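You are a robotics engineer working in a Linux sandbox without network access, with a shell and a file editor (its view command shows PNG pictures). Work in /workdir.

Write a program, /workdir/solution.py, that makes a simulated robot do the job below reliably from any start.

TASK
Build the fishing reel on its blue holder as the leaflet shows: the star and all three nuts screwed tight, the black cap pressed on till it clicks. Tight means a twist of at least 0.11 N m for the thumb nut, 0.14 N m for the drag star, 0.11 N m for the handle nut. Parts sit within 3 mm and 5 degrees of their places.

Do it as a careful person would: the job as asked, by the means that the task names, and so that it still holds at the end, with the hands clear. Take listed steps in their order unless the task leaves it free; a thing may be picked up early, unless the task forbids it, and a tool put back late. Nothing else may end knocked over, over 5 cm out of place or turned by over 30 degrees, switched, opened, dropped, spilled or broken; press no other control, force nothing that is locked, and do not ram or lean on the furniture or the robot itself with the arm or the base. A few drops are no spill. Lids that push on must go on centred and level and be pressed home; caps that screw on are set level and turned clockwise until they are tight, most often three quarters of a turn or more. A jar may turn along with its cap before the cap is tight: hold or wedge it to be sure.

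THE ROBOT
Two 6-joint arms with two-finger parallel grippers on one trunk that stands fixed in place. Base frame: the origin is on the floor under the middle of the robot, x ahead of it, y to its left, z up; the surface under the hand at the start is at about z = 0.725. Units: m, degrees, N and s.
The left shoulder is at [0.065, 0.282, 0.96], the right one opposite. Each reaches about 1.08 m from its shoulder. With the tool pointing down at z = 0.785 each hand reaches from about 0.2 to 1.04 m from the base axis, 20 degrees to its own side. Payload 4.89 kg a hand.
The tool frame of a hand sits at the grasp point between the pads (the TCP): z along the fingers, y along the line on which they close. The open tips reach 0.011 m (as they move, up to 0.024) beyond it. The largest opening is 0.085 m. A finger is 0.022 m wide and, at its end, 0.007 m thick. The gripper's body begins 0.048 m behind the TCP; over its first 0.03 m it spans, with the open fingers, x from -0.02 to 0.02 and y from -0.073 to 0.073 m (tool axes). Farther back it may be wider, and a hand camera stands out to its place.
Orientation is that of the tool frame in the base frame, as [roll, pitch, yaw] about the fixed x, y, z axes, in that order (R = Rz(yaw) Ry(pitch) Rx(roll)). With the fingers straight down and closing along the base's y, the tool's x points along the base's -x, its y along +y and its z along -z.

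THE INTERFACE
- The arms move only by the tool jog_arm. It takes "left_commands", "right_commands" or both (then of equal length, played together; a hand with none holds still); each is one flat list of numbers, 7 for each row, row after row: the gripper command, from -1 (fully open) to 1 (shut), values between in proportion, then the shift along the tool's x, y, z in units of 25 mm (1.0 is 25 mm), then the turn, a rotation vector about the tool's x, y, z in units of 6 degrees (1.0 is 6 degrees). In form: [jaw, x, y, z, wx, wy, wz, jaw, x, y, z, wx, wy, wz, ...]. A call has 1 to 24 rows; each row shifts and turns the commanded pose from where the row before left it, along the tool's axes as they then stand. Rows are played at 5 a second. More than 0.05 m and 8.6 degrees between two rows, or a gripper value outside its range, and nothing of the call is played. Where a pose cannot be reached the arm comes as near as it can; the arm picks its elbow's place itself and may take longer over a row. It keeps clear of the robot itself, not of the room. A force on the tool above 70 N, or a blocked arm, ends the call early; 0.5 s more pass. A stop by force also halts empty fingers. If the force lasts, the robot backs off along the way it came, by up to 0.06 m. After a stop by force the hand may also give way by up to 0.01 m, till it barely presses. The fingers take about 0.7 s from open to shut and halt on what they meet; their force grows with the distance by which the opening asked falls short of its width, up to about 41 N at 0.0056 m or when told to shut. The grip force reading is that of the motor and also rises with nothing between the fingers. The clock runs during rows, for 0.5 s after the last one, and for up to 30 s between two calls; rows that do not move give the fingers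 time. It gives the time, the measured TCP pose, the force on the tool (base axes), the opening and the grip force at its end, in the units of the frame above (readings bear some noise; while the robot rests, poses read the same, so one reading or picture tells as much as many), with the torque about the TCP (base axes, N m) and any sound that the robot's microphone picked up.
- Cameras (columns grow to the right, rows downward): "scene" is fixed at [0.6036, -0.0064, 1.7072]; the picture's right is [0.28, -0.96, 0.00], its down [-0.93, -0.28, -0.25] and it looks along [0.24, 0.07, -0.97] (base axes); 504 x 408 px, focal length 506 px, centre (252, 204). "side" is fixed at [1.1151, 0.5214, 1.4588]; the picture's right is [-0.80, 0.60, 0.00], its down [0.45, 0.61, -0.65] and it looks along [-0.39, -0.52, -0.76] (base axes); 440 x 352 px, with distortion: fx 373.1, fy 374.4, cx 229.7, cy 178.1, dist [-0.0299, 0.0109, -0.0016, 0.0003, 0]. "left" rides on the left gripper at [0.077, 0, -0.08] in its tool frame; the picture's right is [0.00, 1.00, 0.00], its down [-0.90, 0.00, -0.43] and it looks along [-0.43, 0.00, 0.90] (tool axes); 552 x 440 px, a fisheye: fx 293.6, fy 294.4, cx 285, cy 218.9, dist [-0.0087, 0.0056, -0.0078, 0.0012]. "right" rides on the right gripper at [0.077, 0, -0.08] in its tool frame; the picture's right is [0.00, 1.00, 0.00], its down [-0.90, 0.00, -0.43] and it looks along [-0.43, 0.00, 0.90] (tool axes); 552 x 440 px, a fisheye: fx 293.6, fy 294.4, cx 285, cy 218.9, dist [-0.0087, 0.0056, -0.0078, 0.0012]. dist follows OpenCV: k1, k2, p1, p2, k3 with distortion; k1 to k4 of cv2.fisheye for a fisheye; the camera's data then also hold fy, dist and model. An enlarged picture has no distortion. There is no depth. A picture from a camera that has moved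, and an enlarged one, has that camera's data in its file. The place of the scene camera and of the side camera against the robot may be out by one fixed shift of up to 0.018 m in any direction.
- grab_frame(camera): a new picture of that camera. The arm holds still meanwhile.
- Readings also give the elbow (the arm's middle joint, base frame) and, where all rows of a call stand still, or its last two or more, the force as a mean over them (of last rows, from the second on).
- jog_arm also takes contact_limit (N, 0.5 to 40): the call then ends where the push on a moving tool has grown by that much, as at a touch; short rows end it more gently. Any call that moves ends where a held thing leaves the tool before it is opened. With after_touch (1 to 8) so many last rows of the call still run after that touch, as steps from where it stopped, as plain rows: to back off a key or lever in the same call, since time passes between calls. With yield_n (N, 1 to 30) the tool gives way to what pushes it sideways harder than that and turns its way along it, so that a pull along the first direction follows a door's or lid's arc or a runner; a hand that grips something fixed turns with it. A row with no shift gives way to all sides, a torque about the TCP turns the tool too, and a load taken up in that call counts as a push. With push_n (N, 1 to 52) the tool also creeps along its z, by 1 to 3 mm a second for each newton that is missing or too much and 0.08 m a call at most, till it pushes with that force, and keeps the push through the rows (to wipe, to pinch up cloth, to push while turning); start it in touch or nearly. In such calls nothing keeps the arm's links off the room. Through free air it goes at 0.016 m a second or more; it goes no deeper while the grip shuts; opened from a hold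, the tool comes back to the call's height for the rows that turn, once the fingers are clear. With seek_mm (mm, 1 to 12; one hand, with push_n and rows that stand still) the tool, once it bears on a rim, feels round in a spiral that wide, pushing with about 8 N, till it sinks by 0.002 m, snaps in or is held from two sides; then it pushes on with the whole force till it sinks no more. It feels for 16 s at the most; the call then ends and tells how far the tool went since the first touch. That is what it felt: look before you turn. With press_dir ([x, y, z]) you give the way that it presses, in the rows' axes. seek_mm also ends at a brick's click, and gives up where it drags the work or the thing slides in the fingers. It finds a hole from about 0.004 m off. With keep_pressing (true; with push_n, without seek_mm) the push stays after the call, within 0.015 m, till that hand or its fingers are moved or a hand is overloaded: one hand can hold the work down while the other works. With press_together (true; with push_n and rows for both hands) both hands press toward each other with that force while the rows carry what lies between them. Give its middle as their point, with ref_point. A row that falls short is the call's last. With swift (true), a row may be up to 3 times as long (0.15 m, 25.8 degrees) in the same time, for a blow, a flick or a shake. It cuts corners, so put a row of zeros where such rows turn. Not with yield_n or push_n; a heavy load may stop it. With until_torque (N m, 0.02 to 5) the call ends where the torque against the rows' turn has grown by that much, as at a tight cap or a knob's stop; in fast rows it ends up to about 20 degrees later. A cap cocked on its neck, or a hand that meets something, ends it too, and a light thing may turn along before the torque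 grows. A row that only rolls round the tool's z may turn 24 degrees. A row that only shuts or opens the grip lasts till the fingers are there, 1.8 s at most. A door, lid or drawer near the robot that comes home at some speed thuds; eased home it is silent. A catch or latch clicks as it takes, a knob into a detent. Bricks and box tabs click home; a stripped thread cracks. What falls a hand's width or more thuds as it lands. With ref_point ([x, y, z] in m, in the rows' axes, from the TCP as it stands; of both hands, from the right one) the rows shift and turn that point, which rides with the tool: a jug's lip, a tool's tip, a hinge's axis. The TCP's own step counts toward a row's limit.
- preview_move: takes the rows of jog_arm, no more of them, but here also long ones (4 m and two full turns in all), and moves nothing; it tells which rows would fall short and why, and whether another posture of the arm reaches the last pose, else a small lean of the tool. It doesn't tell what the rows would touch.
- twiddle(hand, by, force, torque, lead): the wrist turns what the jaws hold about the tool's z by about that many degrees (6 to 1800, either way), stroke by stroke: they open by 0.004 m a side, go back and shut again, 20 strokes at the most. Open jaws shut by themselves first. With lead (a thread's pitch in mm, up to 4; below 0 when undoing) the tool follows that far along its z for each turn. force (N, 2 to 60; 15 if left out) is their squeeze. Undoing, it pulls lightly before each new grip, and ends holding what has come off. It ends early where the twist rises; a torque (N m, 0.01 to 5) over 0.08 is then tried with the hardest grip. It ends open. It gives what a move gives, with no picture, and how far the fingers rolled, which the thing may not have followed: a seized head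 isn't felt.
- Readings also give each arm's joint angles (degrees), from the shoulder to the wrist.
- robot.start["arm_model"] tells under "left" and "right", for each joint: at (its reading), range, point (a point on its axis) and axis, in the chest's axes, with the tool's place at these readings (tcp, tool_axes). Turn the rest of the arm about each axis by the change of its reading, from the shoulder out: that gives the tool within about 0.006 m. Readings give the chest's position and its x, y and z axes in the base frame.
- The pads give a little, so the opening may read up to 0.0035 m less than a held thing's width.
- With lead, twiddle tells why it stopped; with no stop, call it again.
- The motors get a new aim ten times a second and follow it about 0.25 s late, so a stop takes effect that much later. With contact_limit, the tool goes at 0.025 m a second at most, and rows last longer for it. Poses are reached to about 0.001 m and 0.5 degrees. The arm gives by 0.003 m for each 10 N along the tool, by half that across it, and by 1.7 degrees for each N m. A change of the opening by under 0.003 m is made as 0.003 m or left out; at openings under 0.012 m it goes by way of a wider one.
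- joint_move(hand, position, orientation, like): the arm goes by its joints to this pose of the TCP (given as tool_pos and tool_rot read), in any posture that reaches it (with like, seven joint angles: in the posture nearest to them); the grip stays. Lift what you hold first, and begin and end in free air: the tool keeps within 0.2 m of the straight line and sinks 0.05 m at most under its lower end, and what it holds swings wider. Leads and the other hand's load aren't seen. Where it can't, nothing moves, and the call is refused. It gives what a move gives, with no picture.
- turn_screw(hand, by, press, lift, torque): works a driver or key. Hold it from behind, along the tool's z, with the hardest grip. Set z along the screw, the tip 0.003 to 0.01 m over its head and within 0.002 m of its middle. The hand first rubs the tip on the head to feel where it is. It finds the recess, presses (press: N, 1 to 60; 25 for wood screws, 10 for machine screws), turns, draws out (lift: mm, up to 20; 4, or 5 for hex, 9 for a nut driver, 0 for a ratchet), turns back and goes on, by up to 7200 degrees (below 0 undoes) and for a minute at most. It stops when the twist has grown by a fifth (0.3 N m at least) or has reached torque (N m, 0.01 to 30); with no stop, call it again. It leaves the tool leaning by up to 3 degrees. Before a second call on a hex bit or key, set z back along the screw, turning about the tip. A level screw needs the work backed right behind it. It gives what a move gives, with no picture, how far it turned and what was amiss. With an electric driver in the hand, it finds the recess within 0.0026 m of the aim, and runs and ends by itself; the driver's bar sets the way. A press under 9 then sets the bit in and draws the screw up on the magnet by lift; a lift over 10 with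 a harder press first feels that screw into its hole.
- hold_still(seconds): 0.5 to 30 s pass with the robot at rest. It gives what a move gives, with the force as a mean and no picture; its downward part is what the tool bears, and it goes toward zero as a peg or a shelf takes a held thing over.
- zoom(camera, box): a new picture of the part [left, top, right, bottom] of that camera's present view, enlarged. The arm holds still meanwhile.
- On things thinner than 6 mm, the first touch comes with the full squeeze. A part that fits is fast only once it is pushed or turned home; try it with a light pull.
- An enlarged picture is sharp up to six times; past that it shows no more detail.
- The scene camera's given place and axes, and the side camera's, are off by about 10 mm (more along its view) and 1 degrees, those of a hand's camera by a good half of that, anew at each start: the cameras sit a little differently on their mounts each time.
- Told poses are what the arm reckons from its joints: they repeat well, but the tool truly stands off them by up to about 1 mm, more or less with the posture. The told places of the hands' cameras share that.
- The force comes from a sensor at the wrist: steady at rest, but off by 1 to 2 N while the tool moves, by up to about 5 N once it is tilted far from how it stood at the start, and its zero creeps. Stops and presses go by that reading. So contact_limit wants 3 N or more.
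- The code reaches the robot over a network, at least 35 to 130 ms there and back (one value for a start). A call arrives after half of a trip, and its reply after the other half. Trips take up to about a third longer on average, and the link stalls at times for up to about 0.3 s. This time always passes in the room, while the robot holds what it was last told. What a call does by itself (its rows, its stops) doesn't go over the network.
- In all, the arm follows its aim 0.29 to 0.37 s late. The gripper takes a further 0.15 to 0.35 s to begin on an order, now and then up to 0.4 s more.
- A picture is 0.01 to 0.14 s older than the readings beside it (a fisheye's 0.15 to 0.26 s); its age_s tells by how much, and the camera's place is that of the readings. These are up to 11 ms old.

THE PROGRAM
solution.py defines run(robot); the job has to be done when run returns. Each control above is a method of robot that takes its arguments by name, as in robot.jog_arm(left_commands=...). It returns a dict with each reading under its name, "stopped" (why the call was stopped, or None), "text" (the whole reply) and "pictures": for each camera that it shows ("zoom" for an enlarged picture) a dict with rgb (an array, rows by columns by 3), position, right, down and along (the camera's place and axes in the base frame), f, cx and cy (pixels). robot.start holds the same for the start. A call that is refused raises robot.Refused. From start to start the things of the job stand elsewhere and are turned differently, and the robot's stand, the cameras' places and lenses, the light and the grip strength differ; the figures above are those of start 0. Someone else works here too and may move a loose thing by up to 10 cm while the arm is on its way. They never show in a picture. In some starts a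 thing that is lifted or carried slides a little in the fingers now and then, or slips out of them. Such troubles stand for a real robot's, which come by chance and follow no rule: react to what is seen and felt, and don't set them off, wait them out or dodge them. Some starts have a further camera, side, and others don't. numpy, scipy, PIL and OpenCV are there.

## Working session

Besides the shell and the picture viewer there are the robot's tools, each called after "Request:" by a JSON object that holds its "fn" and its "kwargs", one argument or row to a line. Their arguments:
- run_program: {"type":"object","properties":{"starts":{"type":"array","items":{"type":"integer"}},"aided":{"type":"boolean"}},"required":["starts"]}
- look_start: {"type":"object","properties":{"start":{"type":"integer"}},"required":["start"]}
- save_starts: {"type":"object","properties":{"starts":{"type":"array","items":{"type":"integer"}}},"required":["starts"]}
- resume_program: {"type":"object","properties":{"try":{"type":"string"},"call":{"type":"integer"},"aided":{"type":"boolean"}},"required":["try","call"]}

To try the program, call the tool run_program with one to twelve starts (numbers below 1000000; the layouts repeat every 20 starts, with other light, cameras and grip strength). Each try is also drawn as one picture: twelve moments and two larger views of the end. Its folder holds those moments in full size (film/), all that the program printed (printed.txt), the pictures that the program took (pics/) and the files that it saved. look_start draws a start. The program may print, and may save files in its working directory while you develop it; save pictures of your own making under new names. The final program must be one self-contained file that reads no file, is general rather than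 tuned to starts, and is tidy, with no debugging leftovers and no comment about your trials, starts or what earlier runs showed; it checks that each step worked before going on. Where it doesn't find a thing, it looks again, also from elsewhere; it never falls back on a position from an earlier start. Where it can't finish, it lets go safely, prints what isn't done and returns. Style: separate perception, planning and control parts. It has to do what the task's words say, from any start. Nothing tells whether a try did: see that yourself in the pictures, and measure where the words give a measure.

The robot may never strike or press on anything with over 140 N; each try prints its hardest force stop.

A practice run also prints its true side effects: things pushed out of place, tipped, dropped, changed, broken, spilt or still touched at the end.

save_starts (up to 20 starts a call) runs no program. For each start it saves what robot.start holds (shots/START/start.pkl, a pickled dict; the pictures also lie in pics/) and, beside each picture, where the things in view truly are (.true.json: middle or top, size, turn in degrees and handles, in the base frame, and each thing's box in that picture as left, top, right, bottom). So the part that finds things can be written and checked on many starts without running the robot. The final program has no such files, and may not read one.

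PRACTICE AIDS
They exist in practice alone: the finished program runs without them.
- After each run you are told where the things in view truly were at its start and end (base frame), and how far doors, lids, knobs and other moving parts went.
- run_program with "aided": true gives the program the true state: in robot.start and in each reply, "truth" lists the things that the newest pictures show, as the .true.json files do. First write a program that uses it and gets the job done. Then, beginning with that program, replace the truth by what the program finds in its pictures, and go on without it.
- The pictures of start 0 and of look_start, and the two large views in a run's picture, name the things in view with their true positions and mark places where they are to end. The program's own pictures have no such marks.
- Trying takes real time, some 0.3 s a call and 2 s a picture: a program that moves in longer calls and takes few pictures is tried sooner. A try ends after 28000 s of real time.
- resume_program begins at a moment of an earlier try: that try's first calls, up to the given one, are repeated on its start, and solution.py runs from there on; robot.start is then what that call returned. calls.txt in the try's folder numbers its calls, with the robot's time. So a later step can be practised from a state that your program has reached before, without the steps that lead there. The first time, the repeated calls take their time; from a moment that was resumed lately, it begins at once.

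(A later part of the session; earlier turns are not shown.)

Request:
{"fn": "run_program", "kwargs": {
  "starts": [106,127,134,136,133,120,122,124,129,137]
}}

```text
start 106: the program ran to its end; ended at 1637 s after 1108 calls; force stops 0; side effects: none; picture: runs/025_start106/film.png
truly, at the start (base frame, m): braid spool middle [0.855, 0.125, 0.765], turned -90.0 degrees; drive plate middle [0.85, 0.241, 0.786], turned -90.0 degrees; pinion middle [0.759, 0.087, 0.744], turned -176.0 degrees; ratchet wheel middle [0.76, 0.18, 0.745], turned -90.0 degrees; main gear middle [0.76, 0.255, 0.747], turned -90.0 degrees; carbon washer middle [0.68, 0.27, 0.746], turned -90.0 degrees; steel washer middle [0.68, 0.146, 0.746], turned -90.0 degrees; carbon washer middle [0.68, 0.208, 0.746], turned -90.0 degrees; steel washer middle [0.68, 0.084, 0.746], turned -90.0 degrees; spacer sleeve middle [0.695, -0.015, 0.747], turned 31.0 degrees; side cover middle [0.838, -0.152, 0.757], turned 88.0 degrees; crank handle middle [0.871, -0.288, 0.751], turned 61.0 degrees; thumb nut middle [0.723, 0.113, 0.743], turned -168.0 degrees; thumb nut middle [0.698, -0.115, 0.743], turned -65.0 degrees; spool cap middle [0.769, -0.301, 0.744], turned -88.0 degrees; drag star middle [0.76, -0.205, 0.746], turned -90.0 degrees
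truly, at the end (base frame, m): braid spool middle [0.791, 0.0, 0.789], turned -79.0 degrees; drive plate middle [0.791, -0.003, 0.848], turned -90.0 degrees; pinion middle [0.791, 0.0, 0.824], turned 160.0 degrees; ratchet wheel middle [0.791, -0.024, 0.816], turned -158.0 degrees; main gear middle [0.791, -0.023, 0.825], turned -159.0 degrees; carbon washer middle [0.791, -0.023, 0.834], turned -165.0 degrees; steel washer middle [0.791, -0.023, 0.836], turned -140.0 degrees; carbon washer middle [0.791, -0.023, 0.831], turned -159.0 degrees; steel washer middle [0.791, -0.023, 0.833], turned -59.0 degrees; spacer sleeve middle [0.791, -0.023, 0.847], turned 10.0 degrees; side cover middle [0.791, -0.003, 0.833], turned -91.0 degrees; crank handle middle [0.791, -0.023, 0.883], turned 88.0 degrees; thumb nut middle [0.757, 0.006, 0.849], turned 169.0 degrees; thumb nut middle [0.824, 0.006, 0.849], turned -115.0 degrees; spool cap middle [0.791, 0.0, 0.85], turned -4.0 degrees; drag star middle [0.791, -0.023, 0.864], turned -61.0 degrees

start 127: the program ran to its end; ended at 1762 s after 1218 calls; force stops 0; side effects: none; picture: runs/025_start127/film.png
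truly, at the start (base frame, m): braid spool middle [0.955, 0.025, 0.765], turned -90.0 degrees; drive plate middle [0.95, 0.141, 0.786], turned -90.0 degrees; pinion middle [0.774, -0.196, 0.744], turned -88.0 degrees; ratchet wheel middle [0.86, 0.08, 0.745], turned -90.0 degrees; main gear middle [0.86, 0.155, 0.747], turned -90.0 degrees; carbon washer middle [0.78, 0.17, 0.746], turned -90.0 degrees; steel washer middle [0.78, 0.046, 0.746], turned -90.0 degrees; carbon washer middle [0.78, 0.108, 0.746], turned -90.0 degrees; steel washer middle [0.78, -0.016, 0.746], turned -90.0 degrees; spacer sleeve middle [0.972, -0.061, 0.747], turned -5.0 degrees; side cover middle [0.948, -0.231, 0.757], turned -90.0 degrees; crank handle middle [0.906, -0.408, 0.751], turned 149.0 degrees; thumb nut middle [0.778, -0.233, 0.743], turned 55.0 degrees; thumb nut middle [0.806, -0.172, 0.743], turned -52.0 degrees; spool cap middle [0.866, -0.198, 0.744], turned -56.0 degrees; drag star middle [0.86, -0.305, 0.746], turned -90.0 degrees
truly, at the end (base frame, m): braid spool middle [0.89, -0.1, 0.789], turned -110.0 degrees; drive plate middle [0.891, -0.103, 0.848], turned -91.0 degrees; pinion middle [0.891, -0.1, 0.824], turned 132.0 degrees; ratchet wheel middle [0.891, -0.123, 0.816], turned -38.0 degrees; main gear middle [0.891, -0.123, 0.825], turned -42.0 degrees; carbon washer middle [0.891, -0.124, 0.834], turned -51.0 degrees; steel washer middle [0.891, -0.123, 0.836], turned -48.0 degrees; carbon washer middle [0.891, -0.123, 0.831], turned -61.0 degrees; steel washer middle [0.891, -0.123, 0.833], turned -44.0 degrees; spacer sleeve middle [0.891, -0.124, 0.847], turned -13.0 degrees; side cover middle [0.891, -0.103, 0.833], turned -90.0 degrees; crank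 handle middle [0.891, -0.123, 0.883], turned -92.0 degrees; thumb nut middle [0.924, -0.094, 0.849], turned -26.0 degrees; thumb nut middle [0.857, -0.093, 0.849], turned -70.0 degrees; spool cap middle [0.891, -0.099, 0.85], turned -37.0 degrees; drag star middle [0.891, -0.123, 0.864], turned -74.0 degrees

start 134: the program ran to its end; ended at 2042 s after 1432 calls; force stops 0; side effects: none; picture: runs/025_start134/film.png
truly, at the start (base frame, m): braid spool middle [0.955, 0.175, 0.765], turned -90.0 degrees; drive plate middle [0.95, 0.291, 0.786], turned -90.0 degrees; pinion middle [0.891, 0.163, 0.744], turned 44.0 degrees; ratchet wheel middle [0.86, 0.23, 0.745], turned -90.0 degrees; main gear middle [0.86, 0.305, 0.747], turned -90.0 degrees; carbon washer middle [0.78, 0.32, 0.746], turned -90.0 degrees; steel washer middle [0.78, 0.196, 0.746], turned -90.0 degrees; carbon washer middle [0.78, 0.258, 0.746], turned -90.0 degrees; steel washer middle [0.78, 0.134, 0.746], turned -90.0 degrees; spacer sleeve middle [0.803, 0.045, 0.747], turned 137.0 degrees; side cover middle [0.948, -0.081, 0.757], turned -90.0 degrees; crank handle middle [1.003, -0.225, 0.751], turned -169.0 degrees; thumb nut middle [0.839, 0.132, 0.743], turned 179.0 degrees; thumb nut middle [0.81, -0.044, 0.743], turned -63.0 degrees; spool cap middle [0.838, -0.209, 0.744], turned 126.0 degrees; drag star middle [0.86, -0.155, 0.746], turned -90.0 degrees
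truly, at the end (base frame, m): braid spool middle [0.889, 0.049, 0.789], turned -79.0 degrees; drive plate middle [0.889, 0.046, 0.848], turned -91.0 degrees; pinion middle [0.89, 0.049, 0.824], turned -24.0 degrees; ratchet wheel middle [0.889, 0.025, 0.816], turned -149.0 degrees; main gear middle [0.888, 0.025, 0.825], turned -150.0 degrees; carbon washer middle [0.888, 0.025, 0.834], turned -150.0 degrees; steel washer middle [0.888, 0.025, 0.836], turned -139.0 degrees; carbon washer middle [0.888, 0.025, 0.831], turned -161.0 degrees; steel washer middle [0.888, 0.025, 0.833], turned -136.0 degrees; spacer sleeve middle [0.888, 0.025, 0.847], turned 137.0 degrees; side cover middle [0.889, 0.045, 0.833], turned -90.0 degrees; crank handle middle [0.889, 0.025, 0.883], turned -92.0 degrees; thumb nut middle [0.856, 0.055, 0.849], turned 160.0 degrees; thumb nut middle [0.923, 0.055, 0.849], turned -51.0 degrees; spool cap middle [0.889, 0.049, 0.85], turned 97.0 degrees; drag star middle [0.888, 0.025, 0.864], turned -62.0 degrees

start 136: the program ran to its end; ended at 2096 s after 1362 calls; force stops 0; side effects: none; picture: runs/025_start136/film.png
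truly, at the start (base frame, m): braid spool middle [0.931, 0.05, 0.765], turned -4.0 degrees; drive plate middle [0.95, 0.191, 0.786], turned -90.0 degrees; pinion middle [0.806, -0.005, 0.744], turned 7.0 degrees; ratchet wheel middle [0.86, 0.13, 0.745], turned -90.0 degrees; main gear middle [0.86, 0.205, 0.747], turned -90.0 degrees; carbon washer middle [0.78, 0.22, 0.746], turned -90.0 degrees; steel washer middle [0.78, 0.096, 0.746], turned -90.0 degrees; carbon washer middle [0.78, 0.158, 0.746], turned -90.0 degrees; steel washer middle [0.78, 0.034, 0.746], turned -90.0 degrees; spacer sleeve middle [0.85, -0.134, 0.747], turned -34.0 degrees; side cover middle [0.973, -0.188, 0.757], turned -58.0 degrees; crank handle middle [0.95, -0.33, 0.751], turned -112.0 degrees; thumb nut middle [0.806, -0.078, 0.743], turned 154.0 degrees; thumb nut middle [0.855, 0.062, 0.743], turned 38.0 degrees; spool cap middle [0.866, -0.341, 0.744], turned 37.0 degrees; drag star middle [0.86, -0.255, 0.746], turned -90.0 degrees
truly, at the end (base frame, m): braid spool middle [0.89, -0.05, 0.789], turned 8.0 degrees; drive plate middle [0.889, -0.054, 0.848], turned -91.0 degrees; pinion middle [0.89, -0.05, 0.824], turned 3.0 degrees; ratchet wheel middle [0.889, -0.075, 0.816], turned -40.0 degrees; main gear middle [0.889, -0.075, 0.825], turned -145.0 degrees; carbon washer middle [0.889, -0.074, 0.834], turned -86.0 degrees; steel washer middle [0.889, -0.075, 0.836], turned -57.0 degrees; carbon washer middle [0.889, -0.075, 0.831], turned -61.0 degrees; steel washer middle [0.889, -0.075, 0.833], turned -47.0 degrees; spacer sleeve middle [0.889, -0.075, 0.847], turned -45.0 degrees; side cover middle [0.89, -0.054, 0.833], turned -91.0 degrees; crank handle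 middle [0.889, -0.075, 0.883], turned -92.0 degrees; thumb nut middle [0.856, -0.044, 0.849], turned 148.0 degrees; thumb nut middle [0.923, -0.045, 0.849], turned 41.0 degrees; spool cap middle [0.89, -0.05, 0.85], turned 85.0 degrees; drag star middle [0.889, -0.075, 0.864], turned -76.0 degrees

start 133: the program ran to its end; ended at 1681 s after 1142 calls; force stops 0; side effects: none; picture: runs/025_start133/film.png
truly, at the start (base frame, m): braid spool middle [0.835, 0.073, 0.765], turned -124.0 degrees; drive plate middle [0.85, 0.191, 0.786], turned -90.0 degrees; pinion middle [0.884, -0.133, 0.744], turned -21.0 degrees; ratchet wheel middle [0.76, 0.13, 0.745], turned -90.0 degrees; main gear middle [0.76, 0.205, 0.747], turned -90.0 degrees; carbon washer middle [0.68, 0.22, 0.746], turned -90.0 degrees; steel washer middle [0.68, 0.096, 0.746], turned -90.0 degrees; carbon washer middle [0.68, 0.158, 0.746], turned -90.0 degrees; steel washer middle [0.68, 0.034, 0.746], turned -90.0 degrees; spacer sleeve middle [0.687, -0.165, 0.747], turned -124.0 degrees; side cover middle [0.751, -0.359, 0.757], turned -11.0 degrees; crank handle middle [0.905, -0.347, 0.751], turned -160.0 degrees; thumb nut middle [0.713, -0.007, 0.743], turned 93.0 degrees; thumb nut middle [0.687, -0.097, 0.743], turned -107.0 degrees; spool cap middle [0.818, -0.178, 0.744], turned 146.0 degrees; drag star middle [0.76, -0.255, 0.746], turned -90.0 degrees
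truly, at the end (base frame, m): braid spool middle [0.79, -0.05, 0.789], turned -114.0 degrees; drive plate middle [0.789, -0.054, 0.848], turned -90.0 degrees; pinion middle [0.79, -0.05, 0.824], turned 71.0 degrees; ratchet wheel middle [0.79, -0.074, 0.816], turned -60.0 degrees; main gear middle [0.79, -0.074, 0.825], turned -160.0 degrees; carbon washer middle [0.789, -0.074, 0.834], turned -73.0 degrees; steel washer middle [0.79, -0.075, 0.836], turned -65.0 degrees; carbon washer middle [0.789, -0.074, 0.831], turned -53.0 degrees; steel washer middle [0.79, -0.074, 0.833], turned -59.0 degrees; spacer sleeve middle [0.79, -0.075, 0.847], turned -35.0 degrees; side cover middle [0.789, -0.054, 0.833], turned -90.0 degrees; crank handle middle [0.789, -0.075, 0.883], turned -91.0 degrees; thumb nut middle [0.756, -0.044, 0.849], turned 74.0 degrees; thumb nut middle [0.823, -0.044, 0.849], turned -68.0 degrees; spool cap middle [0.789, -0.05, 0.85], turned 176.0 degrees; drag star middle [0.789, -0.074, 0.864], turned -62.0 degrees

start 120: the program ran to its end; ended at 1777 s after 1142 calls; force stops 0; side effects: none; picture: runs/025_start120/film.png
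truly, at the start (base frame, m): braid spool middle [0.894, 0.156, 0.765], turned -5.0 degrees; drive plate middle [0.9, 0.292, 0.786], turned -90.0 degrees; pinion middle [0.765, 0.06, 0.744], turned 80.0 degrees; ratchet wheel middle [0.81, 0.23, 0.745], turned -90.0 degrees; main gear middle [0.81, 0.305, 0.747], turned -90.0 degrees; carbon washer middle [0.73, 0.32, 0.746], turned -90.0 degrees; steel washer middle [0.73, 0.196, 0.746], turned -90.0 degrees; carbon washer middle [0.73, 0.258, 0.746], turned -90.0 degrees; steel washer middle [0.73, 0.134, 0.746], turned -90.0 degrees; spacer sleeve middle [0.77, 0.186, 0.747], turned -81.0 degrees; side cover middle [0.926, -0.066, 0.757], turned 107.0 degrees; crank handle middle [0.884, -0.246, 0.751], turned 152.0 degrees; thumb nut middle [0.79, -0.023, 0.743], turned 28.0 degrees; thumb nut middle [0.839, 0.14, 0.743], turned 156.0 degrees; spool cap middle [0.78, -0.212, 0.744], turned 11.0 degrees; drag star middle [0.81, -0.155, 0.746], turned -90.0 degrees
truly, at the end (base frame, m): braid spool middle [0.84, 0.051, 0.789], turned 5.0 degrees; drive plate middle [0.84, 0.048, 0.848], turned -91.0 degrees; pinion middle [0.841, 0.051, 0.824], turned 19.0 degrees; ratchet wheel middle [0.84, 0.027, 0.816], turned -173.0 degrees; main gear middle [0.84, 0.027, 0.825], turned -161.0 degrees; carbon washer middle [0.84, 0.027, 0.834], turned -163.0 degrees; steel washer middle [0.839, 0.027, 0.836], turned -149.0 degrees; carbon washer middle [0.84, 0.027, 0.831], turned -161.0 degrees; steel washer middle [0.839, 0.027, 0.833], turned -141.0 degrees; spacer sleeve middle [0.84, 0.027, 0.847], turned -132.0 degrees; side cover middle [0.84, 0.047, 0.833], turned -91.0 degrees; crank handle middle [0.839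, 0.027, 0.883], turned -93.0 degrees; thumb nut middle [0.807, 0.057, 0.849], turned -7.0 degrees; thumb nut middle [0.874, 0.056, 0.849], turned 179.0 degrees; spool cap middle [0.84, 0.051, 0.85], turned 56.0 degrees; drag star middle [0.84, 0.027, 0.864], turned -62.0 degrees

start 122: the program ran to its end; ended at 1614 s after 1112 calls; force stops 0; side effects: none; picture: runs/025_start122/film.png
truly, at the start (base frame, m): braid spool middle [0.816, 0.099, 0.765], turned 20.0 degrees; drive plate middle [0.85, 0.241, 0.786], turned -90.0 degrees; pinion middle [0.723, 0.136, 0.744], turned 10.0 degrees; ratchet wheel middle [0.76, 0.18, 0.745], turned -90.0 degrees; main gear middle [0.76, 0.255, 0.747], turned -90.0 degrees; carbon washer middle [0.68, 0.27, 0.746], turned -90.0 degrees; steel washer middle [0.68, 0.146, 0.746], turned -90.0 degrees; carbon washer middle [0.68, 0.208, 0.746], turned -90.0 degrees; steel washer middle [0.68, 0.084, 0.746], turned -90.0 degrees; spacer sleeve middle [0.721, 0.096, 0.747], turned -154.0 degrees; side cover middle [0.848, -0.146, 0.757], turned 104.0 degrees; crank handle middle [0.852, -0.307, 0.751], turned 149.0 degrees; thumb nut middle [0.871, -0.04, 0.743], turned -137.0 degrees; thumb nut middle [0.713, 0.037, 0.743], turned 1.0 degrees; spool cap middle [0.739, -0.104, 0.744], turned 48.0 degrees; drag star middle [0.76, -0.205, 0.746], turned -90.0 degrees
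truly, at the end (base frame, m): braid spool middle [0.79, 0.0, 0.789], turned 16.0 degrees; drive plate middle [0.79, -0.003, 0.848], turned -91.0 degrees; pinion middle [0.79, 0.0, 0.824], turned -75.0 degrees; ratchet wheel middle [0.79, -0.023, 0.816], turned -162.0 degrees; main gear middle [0.79, -0.023, 0.825], turned -161.0 degrees; carbon washer middle [0.79, -0.023, 0.834], turned -167.0 degrees; steel washer middle [0.79, -0.023, 0.836], turned -136.0 degrees; carbon washer middle [0.79, -0.023, 0.831], turned -159.0 degrees; steel washer middle [0.79, -0.023, 0.833], turned -61.0 degrees; spacer sleeve middle [0.79, -0.023, 0.847], turned -112.0 degrees; side cover middle [0.791, -0.003, 0.833], turned -91.0 degrees; crank handle middle [0.79, -0.023, 0.883], turned -93.0 degrees; thumb nut middle [0.824, 0.006, 0.849], turned 128.0 degrees; thumb nut middle [0.757, 0.007, 0.849], turned -14.0 degrees; spool cap middle [0.791, 0.0, 0.85], turned 79.0 degrees; drag star middle [0.79, -0.023, 0.864], turned -65.0 degrees

start 124: the program ran to its end; ended at 1545 s after 1076 calls; force stops 0; side effects: none; picture: runs/025_start124/film.png
truly, at the start (base frame, m): braid spool middle [0.855, 0.225, 0.765], turned -90.0 degrees; drive plate middle [0.85, 0.341, 0.786], turned -90.0 degrees; pinion middle [0.666, -0.018, 0.744], turned 97.0 degrees; ratchet wheel middle [0.76, 0.28, 0.745], turned -90.0 degrees; main gear middle [0.76, 0.355, 0.747], turned -90.0 degrees; carbon washer middle [0.68, 0.37, 0.746], turned -90.0 degrees; steel washer middle [0.68, 0.246, 0.746], turned -90.0 degrees; carbon washer middle [0.68, 0.308, 0.746], turned -90.0 degrees; steel washer middle [0.68, 0.184, 0.746], turned -90.0 degrees; spacer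 sleeve middle [0.702, 0.128, 0.747], turned -38.0 degrees; side cover middle [0.874, -0.008, 0.757], turned -91.0 degrees; crank handle middle [0.751, -0.18, 0.751], turned 9.0 degrees; thumb nut middle [0.692, -0.058, 0.743], turned 173.0 degrees; thumb nut middle [0.72, 0.207, 0.743], turned -169.0 degrees; spool cap middle [0.709, -0.114, 0.744], turned -99.0 degrees; drag star middle [0.76, -0.105, 0.746], turned -90.0 degrees
truly, at the end (base frame, m): braid spool middle [0.79, 0.1, 0.789], turned -90.0 degrees; drive plate middle [0.791, 0.096, 0.848], turned -90.0 degrees; pinion middle [0.79, 0.099, 0.824], turned -159.0 degrees; ratchet wheel middle [0.791, 0.076, 0.816], turned -170.0 degrees; main gear middle [0.791, 0.076, 0.825], turned -160.0 degrees; carbon washer middle [0.791, 0.076, 0.834], turned -163.0 degrees; steel washer middle [0.791, 0.076, 0.836], turned -137.0 degrees; carbon washer middle [0.791, 0.076, 0.831], turned -159.0 degrees; steel washer middle [0.791, 0.076, 0.833], turned -136.0 degrees; spacer sleeve middle [0.791, 0.076, 0.847], turned -117.0 degrees; side cover middle [0.791, 0.096, 0.833], turned -90.0 degrees; crank handle middle [0.791, 0.076, 0.883], turned 89.0 degrees; thumb nut middle [0.824, 0.105, 0.849], turned -175.0 degrees; thumb nut middle [0.757, 0.106, 0.849], turned 167.0 degrees; spool cap middle [0.791, 0.1, 0.85], turned -160.0 degrees; drag star middle [0.791, 0.076, 0.864], turned -94.0 degrees

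start 129: the program ran to its end; ended at 1558 s after 1089 calls; force stops 0; side effects: none; picture: runs/025_start129/film.png
truly, at the start (base frame, m): braid spool middle [0.836, 0.134, 0.765], turned -14.0 degrees; drive plate middle [0.85, 0.241, 0.786], turned -90.0 degrees; pinion middle [0.713, 0.033, 0.744], turned 138.0 degrees; ratchet wheel middle [0.76, 0.18, 0.745], turned -90.0 degrees; main gear middle [0.76, 0.255, 0.747], turned -90.0 degrees; carbon washer middle [0.68, 0.27, 0.746], turned -90.0 degrees; steel washer middle [0.68, 0.146, 0.746], turned -90.0 degrees; carbon washer middle [0.68, 0.208, 0.746], turned -90.0 degrees; steel washer middle [0.68, 0.084, 0.746], turned -90.0 degrees; spacer sleeve middle [0.776, 0.128, 0.747], turned 96.0 degrees; side cover middle [0.848, -0.131, 0.757], turned -90.0 degrees; crank handle middle [0.771, -0.265, 0.751], turned -11.0 degrees; thumb nut middle [0.669, -0.015, 0.743], turned 83.0 degrees; thumb nut middle [0.885, -0.059, 0.743], turned -178.0 degrees; spool cap middle [0.895, -0.308, 0.744], turned 154.0 degrees; drag star middle [0.76, -0.205, 0.746], turned -90.0 degrees
truly, at the end (base frame, m): braid spool middle [0.79, 0.0, 0.789], turned -4.0 degrees; drive plate middle [0.79, -0.004, 0.848], turned -91.0 degrees; pinion middle [0.79, -0.001, 0.824], turned 57.0 degrees; ratchet wheel middle [0.79, -0.024, 0.816], turned -139.0 degrees; main gear middle [0.791, -0.025, 0.825], turned -150.0 degrees; carbon washer middle [0.79, -0.024, 0.834], turned -151.0 degrees; steel washer middle [0.79, -0.025, 0.836], turned -134.0 degrees; carbon washer middle [0.791, -0.024, 0.831], turned -158.0 degrees; steel washer middle [0.791, -0.024, 0.833], turned -131.0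 degrees; spacer sleeve middle [0.791, -0.024, 0.847], turned 136.0 degrees; side cover middle [0.79, -0.004, 0.833], turned -90.0 degrees; crank handle middle [0.79, -0.024, 0.883], turned 88.0 degrees; thumb nut middle [0.757, 0.006, 0.849], turned 86.0 degrees; thumb nut middle [0.824, 0.006, 0.849], turned 174.0 degrees; spool cap middle [0.79, -0.001, 0.85], turned -97.0 degrees; drag star middle [0.79, -0.024, 0.864], turned -63.0 degrees

start 137: the program ran to its end; ended at 1812 s after 1238 calls; force stops 0; side effects: none; picture: runs/025_start137/film.png
truly, at the start (base frame, m): braid spool middle [0.905, 0.025, 0.765], turned -90.0 degrees; drive plate middle [0.9, 0.141, 0.786], turned -90.0 degrees; pinion middle [0.878, -0.029, 0.744], turned 80.0 degrees; ratchet wheel middle [0.81, 0.08, 0.745], turned -90.0 degrees; main gear middle [0.81, 0.155, 0.747], turned -90.0 degrees; carbon washer middle [0.73, 0.17, 0.746], turned -90.0 degrees; steel washer middle [0.73, 0.046, 0.746], turned -90.0 degrees; carbon washer middle [0.73, 0.108, 0.746], turned -90.0 degrees; steel washer middle [0.73, -0.016, 0.746], turned -90.0 degrees; spacer sleeve middle [0.792, 0.029, 0.747], turned 33.0 degrees; side cover middle [0.905, -0.226, 0.757], turned -73.0 degrees; crank handle middle [0.807, -0.41, 0.751], turned -173.0 degrees; thumb nut middle [0.724, -0.092, 0.743], turned 95.0 degrees; thumb nut middle [0.811, -0.188, 0.743], turned 85.0 degrees; spool cap middle [0.973, -0.302, 0.737], turned -94.0 degrees; drag star middle [0.81, -0.305, 0.746], turned -90.0 degrees
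truly, at the end (base frame, m): braid spool middle [0.84, -0.1, 0.789], turned -81.0 degrees; drive plate middle [0.84, -0.104, 0.848], turned -91.0 degrees; ratchet wheel middle [0.84, -0.125, 0.816], turned -51.0 degrees; main gear middle [0.84, -0.125, 0.825], turned -51.0 degrees; carbon washer middle [0.84, -0.124, 0.834], turned -71.0 degrees; steel washer middle [0.84, -0.124, 0.836], turned -58.0 degrees; carbon washer middle [0.84, -0.125, 0.831], turned -51.0 degrees; steel washer middle [0.84, -0.124, 0.833], turned -46.0 degrees; spacer sleeve middle [0.84, -0.125, 0.847], turned 33.0 degrees; side cover middle [0.84, -0.104, 0.833], turned -91.0 degrees; crank handle middle [0.84, -0.124, 0.883], turned -93.0 degrees; thumb nut middle [0.807, -0.093, 0.849], turned 40.0 degrees; thumb nut middle [0.874, -0.094, 0.849], turned 45.0 degrees; spool cap middle [0.84, -0.1, 0.85], turned -6.0 degrees; drag star middle [0.84, -0.124, 0.864], turned -71.0 degrees; handle nut middle [0.84, -0.124, 0.886], turned -160.0 degrees
```

```bash
cd /workdir; for s in 106 127 134 136 133 120 122 124 129 137; do echo "== $s"; grep -v '^ *$' runs/025_start$s/printed.txt | cut -c1-170; done
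```

```text
== 106
[493 t733 1140s]  feel_round True
[785 t1157 2869s]  feel_round True
[990 t1466 4152s]  feel_round True
[1108 t1637 5117s] END fitted 17 rss 334
== 127
[308 t457 714s]  feel_round True
[314 t463 764s]  feel_round True
[401 t590 984s] Step 10, sleeve: the sleeve is not where it was
[420 t598 1001s]  forget_strays missing ['sleeve']
[427 t612 1019s] anyhow sleeve views[424, 427] s=0.81 foot [927.  18. 737.] at [930.  19. 746.] tilt 0 cpu 6
[427 t612 1019s] searched; missing []
[903 t1310 3782s]  feel_round True
[1218 t1762 5765s] END fitted 17 rss 314
== 134
[1153 t1617 5245s] Step 16, crank: the crank is not where it was
[1173 t1624 5262s]  forget_strays missing ['crank']
[1180 t1636 5301s] anyhow crank views[1177, 1180] s=0.72 foot [ 938. -224.  737.] at [ 951. -238.  751.] tilt 0 cpu 30
[1180 t1636 5301s] searched; missing []
[1432 t2042 6783s] END fitted 17 rss 332
== 136
[188 t286 393s] Step 4, pinion: the pinion is not where it was
[208 t294 409s]  forget_strays missing ['pinion']
[215 t309 426s] anyhow pinion views[212, 215] s=0.79 foot [876.  40. 737.] at [875.  41. 744.] tilt 0 cpu 5
[215 t309 426s] searched; missing []
[491 t724 1110s] set_down cover right lean 12>12 tilt 0>0 at [ 840. -170.  737.]
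[570 t833 1388s]  feel_round True
[708 t1042 2277s]  feel_round True
[1362 t2096 7115s] END fitted 17 rss 314
== 133
[162 t251 370s] Step 3, ratchet: the ratchet does not sit in its place
[166 t258 389s] Step 3, ratchet: the ratchet cannot be taken as it lies
[179 t258 407s]  forget_strays missing ['ratchet']
[185 t283 417s] searched; missing []
[515 t750 1258s]  feel_round True
[944 t1390 3873s] Step 16, crank: the crank is not where it was
[961 t1397 3889s]  forget_strays missing ['crank']
[968 t1409 3927s] anyhow crank views[965, 968] s=0.73 foot [ 811. -336.  737.] at [ 819. -336.  750.] tilt 0 cpu 29
[968 t1409 3927s] searched; missing []
[1142 t1681 4910s] END fitted 17 rss 339
== 120
[435 t674 1064s] set_down cover right lean 12>12 tilt 0>0 at [880. -80. 737.]
[592 t924 1918s] Step 12, thumb nut: the left arm did not get there: out of reach
[1142 t1777 5326s] END fitted 17 rss 310
== 122
[64 t106 174s] Step 1, spool: the spool is not where it was
[77 t113 187s]  forget_strays missing ['spool']
[84 t125 210s] anyhow spool views[81, 84] s=0.76 foot [857. 143. 737.] at [858. 139. 764.] tilt 0 cpu 11
[84 t125 210s] searched; missing []
[1112 t1614 4813s] END fitted 17 rss 327
== 124
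[1076 t1545 4785s] END fitted 17 rss 308
== 129
[1089 t1558 4969s] END fitted 17 rss 308
== 137
[95 t143 245s] SLID spool [ 2.1  -0.03  5.26] [-0.03  0.52  0.01]
[489 t717 1237s]  feel_round True
[749 t1093 2942s] Step 14, cap: the cap is not where it was
[775 t1101 2960s]  forget_strays missing ['cap']
[782 t1118 2982s] anyhow cap views[779, 782] s=0.63 foot [ 974. -302.  725.] at [ 973. -302.  737.] tilt 90 cpu 7
[782 t1118 2982s] searched; missing []
[796 t1148 3015s] set_down cap right lean 12>12 tilt 90>90 at [ 773. -241.  749.]
[812 t1171 3084s] anyhow cap views[809, 812] s=0.73 foot [ 780. -241.  737.] at [ 780. -241.  749.] tilt 90 cpu 9
[826 t1199 3117s] set_down cap right lean 30>48 tilt 90>12 at [ 779. -240.  739.]
[842 t1222 3175s] anyhow cap views[839, 842] s=0.75 foot [ 780. -240.  737.] at [ 777. -241.  744.] tilt 0 cpu 7
[1035 t1520 4430s] Step 16, crank: nothing is between the fingers
[1061 t1527 4458s]  forget_strays missing ['crank']
[1068 t1540 4497s] anyhow crank views[1065, 1068] s=0.73 foot [ 797. -411.  737.] at [ 808. -414.  751.] tilt 0 cpu 30
[1068 t1540 4498s] searched; missing []
[1238 t1812 5463s] END fitted 17 rss 341
```

```bash
cd /workdir; for s in 106 127 134 136 133 120 122 124 129 137; do echo "== $s grip $(grep -o ' g[0-9]* ' runs/025_start$s/log.txt | sort | uniq -c | sort -rn | sed -n 2p | awk '{print $2}') $(grep -c crack runs/025_start$s/log.txt) cracks"; grep "## DO 1[1246]\|## tighten\|## spin" runs/025_start$s/log.txt | awk '/DO/{printf "\n %s:", $3} /spin/{printf "%s", ($3=="True"?"S":".")} /tighten/{printf " %s ", $3}'; echo; done
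```

```text
== 106 grip g25 0 cracks

 11:......S 0.170  0.190 
 12:......S 0.170  0.210 
 14:....S 0.190  0.220 
 16:......S 0.150  0.150 
== 127 grip g42 0 cracks

 11:......S 0.129  0.220 
 12:................S 0.222  0.333 
 14:....S 0.230  0.260 
 16:......S 0.170  0.149 
== 134 grip g29 0 cracks

 11:......S 0.180  0.220 
 12:.......................S 0.128  0.213 
 14:...........S 0.181  0.233 
 16:..............S 0.156  0.144 
== 136 grip g40 0 cracks

 11:......S 0.180  0.190 
 12:...................S 0.226  0.151 
 14:....S 0.240  0.230 
 16:.............S 0.202  0.182 
== 133 grip g35 0 cracks

 11:......S 0.210  0.220 
 12:......S 0.190  0.220 
 14:....S 0.190  0.230 
 16:......S 0.160  0.180 
== 120 grip g27 0 cracks

 11:......
 11:S 0.210  0.170 
 12:......S 0.140  0.200 
 14:....S 0.200  0.230 
 16:......S 0.150  0.150 
== 122 grip g40 0 cracks

 11:......S 0.179  0.210 
 12:......S 0.170  0.220 
 14:....S 0.220  0.240 
 16:......S 0.200  0.240 
== 124 grip g37 0 cracks

 11:......S 0.190  0.280 
 12:......S 0.160  0.180 
 14:....S 0.230  0.250 
 16:......S 0.180  0.240 
== 129 grip g29 0 cracks

 11:......S 0.210  0.220 
 12:......S 0.160  0.190 
 14:....S 0.200  0.230 
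 16:......S 0.160  0.149 
== 137 grip g39 0 cracks

 11:......S 0.210  0.180 
 12:......S 0.190  0.180 
 14:....S 0.210  0.220 
 16:......S 0.190  0.210 
```

View /workdir/runs/025_start137/film.png

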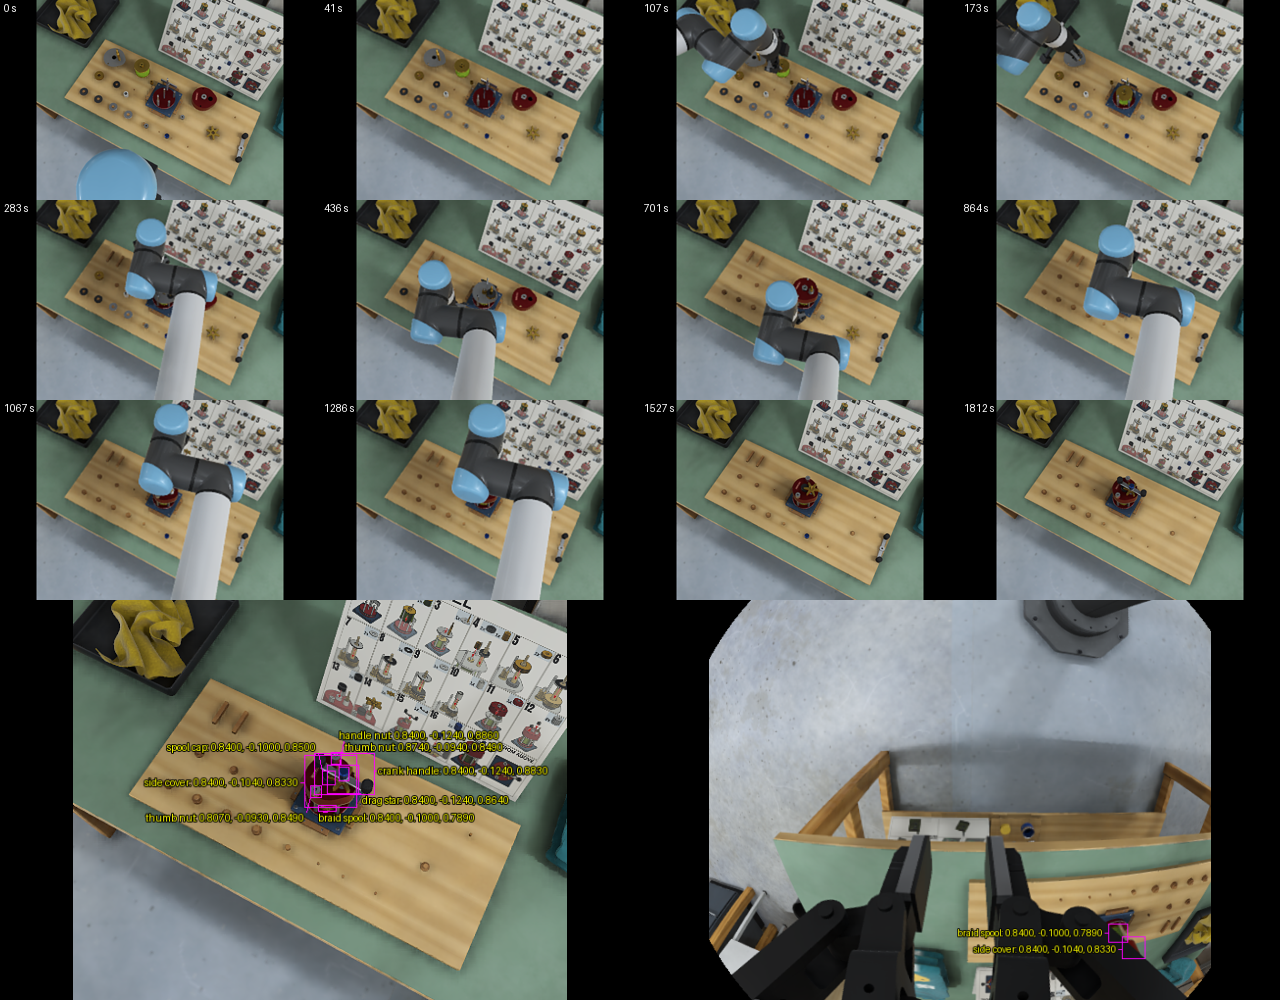

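```bash
cd /workdir; echo 120; grep -B16 "did not get there" runs/025_start120/log.txt | grep -v " zoom " | cut -c1-230 | tail -9; echo 133; grep -B22 -A8 "does not sit" runs/025_start133/log.txt | grep -v " zoom " | cut -c1-170; echo 137; grep -B14 "nothing is between" runs/025_start137/log.txt | grep -v " zoom " | cut -c1-200; grep "track pinion" runs/025_start137/log.txt | cut -c1-120; ls runs/025_start137/o | sed -n 1,200p | grep -i "pinion\|holder" | tr '\n' ' '
```

```text
120
 585 t913 +1s l jog2 p[806.9 57.8 879.9] r[-179.9 0.1 -34.9] F[0.4 -0.5 -0.2] T[0.09 0.07 -0.01] w25.4 g0 
 586 t914 +1s l jog2 p[807.9 57.9 876.9] r[-179.9 0.2 -34.9] F[0.8 -0.5 0.2] T[0.06 0.12 -0.01] w25.4 g0 
 587 t916 +1s l jog2 p[807.1 57.9 874.2] r[179.9 -0.4 -34.9] F[1.0 -0.2 0.4] T[0.04 0.16 0.02] w25.4 g0 
     track thumb nut views[588] s=0.79 at [807.32  57.79 843.04] yaw -149.5 tilt 0.1 moved [-0.01 -0.27 -0.76] 0.2 cpu 0.1
 589 t917 +9s l jog1 p[807.1 57.7 874.2] r[179.9 -0.4 -34.9] F[0.7 -0.5 0.5] T[0.05 0.14 -0.01] w15.2 g27 
 590 t918 +11s l jog1 p[807.1 57.7 874.2] r[179.9 -0.4 -34.9] F[0.5 0.2 4.4] T[0.04 0.2 0.0] w15.2 g26 
 591 t922 +43s l jog16 p[806.8 58.2 873.0] r[179.8 0.2 68.5] F[1.2 -0.5 1.7] T[0.01 0.13 -0.05] w14.8 g27 {'until_torque': 0.08} stopped in row 15 (left hand): the torque grew by the amount asked; the commanded pose is now the mea
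 592 t924 +9s l jog1 p[806.8 58.2 873.0] r[179.8 0.2 73.5] F[0.5 -1.0 0.0] T[0.14 0.1 0.01] w25.4 g0 
## Step 12, thumb nut: the left arm did not get there: out of reach
133
 145 t231 +4s r jog7 p[759.8 130.1 781.1] r[-179.8 0.0 -150.4] F[-0.1 0.3 -0.7] T[-0.05 -0.06 -0.05] w25.9 g35 {'contact_limit': 7.0}
 146 t235 +4s r jog13 p[790.0 -74.5 919.8] r[179.9 0.3 -120.5] F[-0.6 1.0 -1.1] T[-0.16 -0.09 -0.02] w25.9 g35 
 147 t236 +1s r jog1 p[790.0 -74.3 919.7] r[179.9 0.3 -120.5] F[-0.7 0.7 -1.1] T[-0.12 -0.12 -0.02] w25.9 g35 
     track ratchet views[148] s=0.77 at [789.96 -74.1  898.11] yaw 29.6 tilt 0.4 moved [ 0.03  0.03 -0.12] 0.1 cpu 0.1
 149 t237 +2s r jog2 p[789.1 -73.8 917.8] r[-179.6 0.2 -120.5] F[-0.4 0.0 -0.2] T[-0.02 -0.07 -0.03] w25.9 g35 
 150 t238 +1s r jog2 p[788.4 -73.2 914.7] r[-179.6 0.2 -120.5] F[-0.1 0.2 0.3] T[-0.03 -0.05 0.0] w25.9 g35 
 151 t239 +1s r jog2 p[788.6 -74.5 911.7] r[-179.6 0.2 -120.5] F[0.1 0.3 0.3] T[-0.05 0.02 -0.03] w25.9 g34 
 152 t240 +1s r jog2 p[789.0 -74.1 904.2] r[-179.6 0.2 -120.5] F[-0.9 0.9 0.4] T[-0.13 -0.15 -0.03] w25.9 g34 {'contact_limit': 6.0}
 153 t241 +1s r jog1 p[789.0 -74.1 904.3] r[-179.6 0.2 -120.5] F[-0.6 0.8 0.4] T[-0.11 -0.12 -0.04] w25.9 g35 
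 154 t242 +1s r jog2 p[788.1 -73.7 902.4] r[-179.6 0.2 -120.5] F[-1.4 0.0 0.1] T[-0.01 -0.21 -0.03] w25.9 g35 
 155 t244 +1s r jog2 p[788.6 -73.9 898.4] r[-179.6 0.2 -120.5] F[-0.9 0.4 0.3] T[-0.06 -0.14 -0.01] w25.9 g34 
 156 t245 +1s r jog2 p[788.8 -74.0 896.2] r[179.9 0.3 -120.5] F[-0.4 0.3 0.2] T[-0.04 -0.07 -0.02] w25.9 g34 
 157 t248 +4s r jog11 p[789.2 -73.6 840.7] r[179.9 0.3 -120.5] F[-0.2 0.2 0.6] T[-0.03 -0.06 -0.04] w25.9 g35 {'contact_limit': 6.0}
 158 t248 +1s r jog1 p[789.3 -73.6 840.9] r[179.9 0.3 -120.5] F[-0.1 0.3 0.5] T[-0.05 -0.04 -0.04] w25.9 g35 
     track ratchet views[159] s=0.77 at [789.26 -73.33 819.27] yaw 29.6 tilt 0.4 moved [ 0.    0.07 -0.04] 0.1 cpu 0.1
## descend ratchet True at [0.38 0.39 6.27] hand [0.52 0.34 6.27]
 160 t250 +2s r jog1 p[789.2 -73.6 840.8] r[179.9 0.3 -120.5] F[-0.3 0.3 0.5] T[-0.05 -0.07 -0.04] w34.7 g0 
     track ratchet views[161] s=0.80 at [789.75 -72.87 810.49] yaw 29.9 tilt 0.0 moved [ 0.87  0.85 -2.51] 0.3 cpu 0.1
 162 t251 +1s r jog1 p[789.3 -73.5 851.6] r[179.9 0.3 -120.5] F[-0.8 0.3 -0.3] T[-0.07 -0.13 -0.03] w34.7 g0 
## Step 3, ratchet: the ratchet does not sit in its place
 163 t252 +1s r jog1 p[789.2 -73.5 851.5] r[179.9 0.3 -120.5] F[-0.8 0.3 -0.2] T[-0.06 -0.14 -0.04] w34.7 g0 
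 164 t253 +1s r jog1 p[789.3 -73.7 862.1] r[179.9 0.3 -120.5] F[-0.9 0.4 -0.5] T[-0.06 -0.13 -0.04] w34.7 g0 
 165 t254 +1s r jog1 p[789.0 -73.6 870.0] r[179.9 0.3 -120.5] F[-0.5 0.0 0.1] T[-0.02 -0.09 -0.04] w34.7 g0 
 166 t258 +3s r jog16 p[428.9 -429.8 997.0] r[179.8 0.4 -179.8] F[-1.0 0.8 -0.1] T[-0.1 -0.16 -0.02] w34.7 g0 
## DO 2 ratchet call 166 real 375
## Step 3, ratchet: the ratchet cannot be taken as it lies
 167 grab_frame scene
137
     track crank views[1022, 1025] s=0.79 at [ 807.06 -410.02  737.4 ] yaw 97.2 tilt 0.1 moved [0.34 0.56 0.4 ] 0.2 cpu 0.2
1026 t1510 +1s r jog3 p[806.9 -410.6 782.7] r[179.9 0.0 177.0] F[0.3 0.4 1.6] T[-0.06 0.1 0.05] w27.5 g0 
1027 t1510 +1s r jog1 p[806.8 -410.6 782.5] r[179.9 -0.1 177.0] F[0.2 0.5 1.6] T[-0.07 0.07 0.04] w27.5 g0 
1028 t1512 +1s r jog2 p[807.3 -409.0 781.4] r[-179.7 0.2 177.0] F[0.2 0.3 1.5] T[-0.03 0.08 0.03] w27.5 g0 
1029 t1513 +1s r jog2 p[806.7 -410.5 779.6] r[-179.7 0.2 177.0] F[0.0 0.6 1.5] T[-0.08 0.02 0.03] w27.5 g0 
1030 t1514 +1s r jog2 p[806.5 -409.9 775.7] r[179.9 0.0 177.4] F[0.4 0.3 1.4] T[-0.05 0.1 0.04] w27.5 g0 
1031 t1515 +1s r jog4 p[806.5 -410.4 762.7] r[179.9 0.0 177.4] F[0.4 0.0 1.6] T[0.0 0.1 0.05] w27.5 g0 {'contact_limit': 6.0}
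1032 t1517 +9s r jog1 p[806.5 -410.5 762.9] r[-180.0 0.0 177.4] F[0.3 0.3 1.2] T[-0.07 0.07 0.06] w17.7 g39 
     track crank views[1033] s=0.76 at [ 806.68 -410.52  737.35] yaw 97.1 tilt 0.1 moved [-0.37 -0.5  -0.04] 0.1 cpu 0.1
## take crank right lean 0 cost 0.4 grasp err [-0.    0.18  0.25] 0.3
1034 t1519 +9s r jog7 p[807.5 -410.0 781.0] r[179.9 0.0 177.4] F[-0.1 0.4 0.8] T[-0.05 0.03 0.01] w17.7 g0 {'contact_limit': 7.0}
1035 t1520 +4s r jog3 p[807.5 -410.0 781.2] r[-180.0 0.0 177.4] F[0.0 0.7 1.0] T[-0.09 0.04 0.01] w0.0 g31  stopped in row 1 (right hand): the held thing left the tool; the commanded pose is now the m
## Step 16, crank: nothing is between the fingers
     track pinion views[178, 181] s=0.73 at [878.17 -29.05 736.88] yaw 0.2 tilt 0.1 moved [-0.27 -0.09 -0.12] 0.1 cpu 0.
     track pinion views[188] s=0.78 at [878.56 -28.61 736.84] yaw 0.3 tilt 0.1 moved [ 0.39  0.44 -0.03] 0.0 cpu 0.1
     track pinion views[193] s=0.79 at [840.3  -99.62 854.6 ] yaw -150.4 tilt 0.4 moved [-0.04 -0.   -0.04] 0.0 cpu 0.1
     track pinion views[199] s=0.00 at [ 839.83 -100.42  818.  ] yaw -150.3 tilt 0.4 moved [0. 0. 0.] 0.0 cpu 0.0
     track pinion views[201] s=0.74 at [ 838.91 -100.27  815.42] yaw -150.1 tilt 3.7 moved [-1.04 -0.21 -1.58] 3.7 cpu 0
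0064_holder.jpg 0066_holder.jpg 0101_holder.jpg 0104_holder.jpg 0135_holder.jpg 0137_holder.jpg 0172_holder.jpg 0175_holder.jpg 0178_pinion.jpg 0181_pinion.jpg 0188_pinion.jpg 0193_pinion.jpg 0199_pinion.jpg 0201_pinion.jpg 0205_holder.jpg 0208_holder.jpg 0242_holder.jpg 0245_holder.jpg 0279_holder.jpg 0282_holder.jpg 0315_holder.jpg 0317_holder.jpg 0351_holder.jpg 0353_holder.jpg 0386_holder.jpg 0389_holder.jpg 0423_holder.jpg 0426_holder.jpg 0462_holder.jpg 0464_holder.jpg 0498_holder.jpg 0500_holder.jpg 0604_holder.jpg 0607_holder.jpg 0636_holder.jpg 0639_holder.jpg 0741_holder.jpg 0743_holder.jpg 0845_holder.jpg 0848_holder.jpg 0896_holder.jpg 0898_holder.jpg 0931_holder.jpg 0934_holder.jpg 1017_holder.jpg 1019_holder.jpg 1071_holder.jpg 1073_holder.jpg 1102_holder.jpg 1105_holder.jpg 1133_holder.jpg 1135_holder.jpg 
```

```bash
cd /workdir; for s in 106 127 134 136 133 120 122 124 129 137; do echo "$s: crank $(grep 'track crank' runs/025_start$s/log.txt | tail -1 | sed 's/.*yaw \([-0-9.]*\).*/\1/') holder $(awk '/## DO 14/{c=1} c' runs/025_start$s/log.txt | grep 'track holder' | sed 's/.*yaw \([-0-9.]*\).*/\1/' | tr '\n' ' ') nut z $(grep 'track handle nut' runs/025_start$s/log.txt | tail -1 | sed 's/.*at \[\([^]]*\)\].*/\1/')  $(grep -h heard runs/025_start$s/log.txt | sed 's/.*heard/heard/' | cut -c1-40 | tr '\n' ';')"; done
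```

```text
106: crank 179.6 holder 0.3 0.0 0.1 0.1 -0.1  nut z 791.03 -22.76 876.28  heard: snap;
127: crank 178.7 holder -0.6 -0.7 -0.5 -0.6 -0.5  nut z  891.06 -123.63  878.77  heard: snap;
134: crank 179.0 holder 0.1 0.1 0.0 -0.1 -0.1 -0.0  nut z 887.15  24.72 878.76  heard: snap;
136: crank 179.1 holder -0.7 -0.7 -0.7 -0.7 -0.9  nut z 888.69 -74.9  877.43  heard: snap;
133: crank 179.0 holder -0.0 0.4 0.1 0.1 0.1 0.4  nut z 789.39 -74.82 878.06  heard: snap;
120: crank 178.2 holder -0.4 -0.5 -0.6 -0.4 -0.6  nut z 840.29  28.03 877.52  heard: snap;
122: crank 178.1 holder -0.6 -0.6 -0.7 -1.0 -1.1  nut z 790.15 -22.82 878.73  heard: snap;
124: crank 179.1 holder -0.2 -0.2 -0.9 -0.4 -0.4  nut z 791.05  75.93 877.45  heard: snap;
129: crank 179.6 holder 0.1 -0.1 -0.1 -0.1 -0.6  nut z 790.   -25.03 877.85  heard: snap;
137: crank 178.1 holder -0.8 -0.8 -0.8 -0.8 -0.9 -1.1  nut z  840.36 -124.59  879.13  heard: snap;
```

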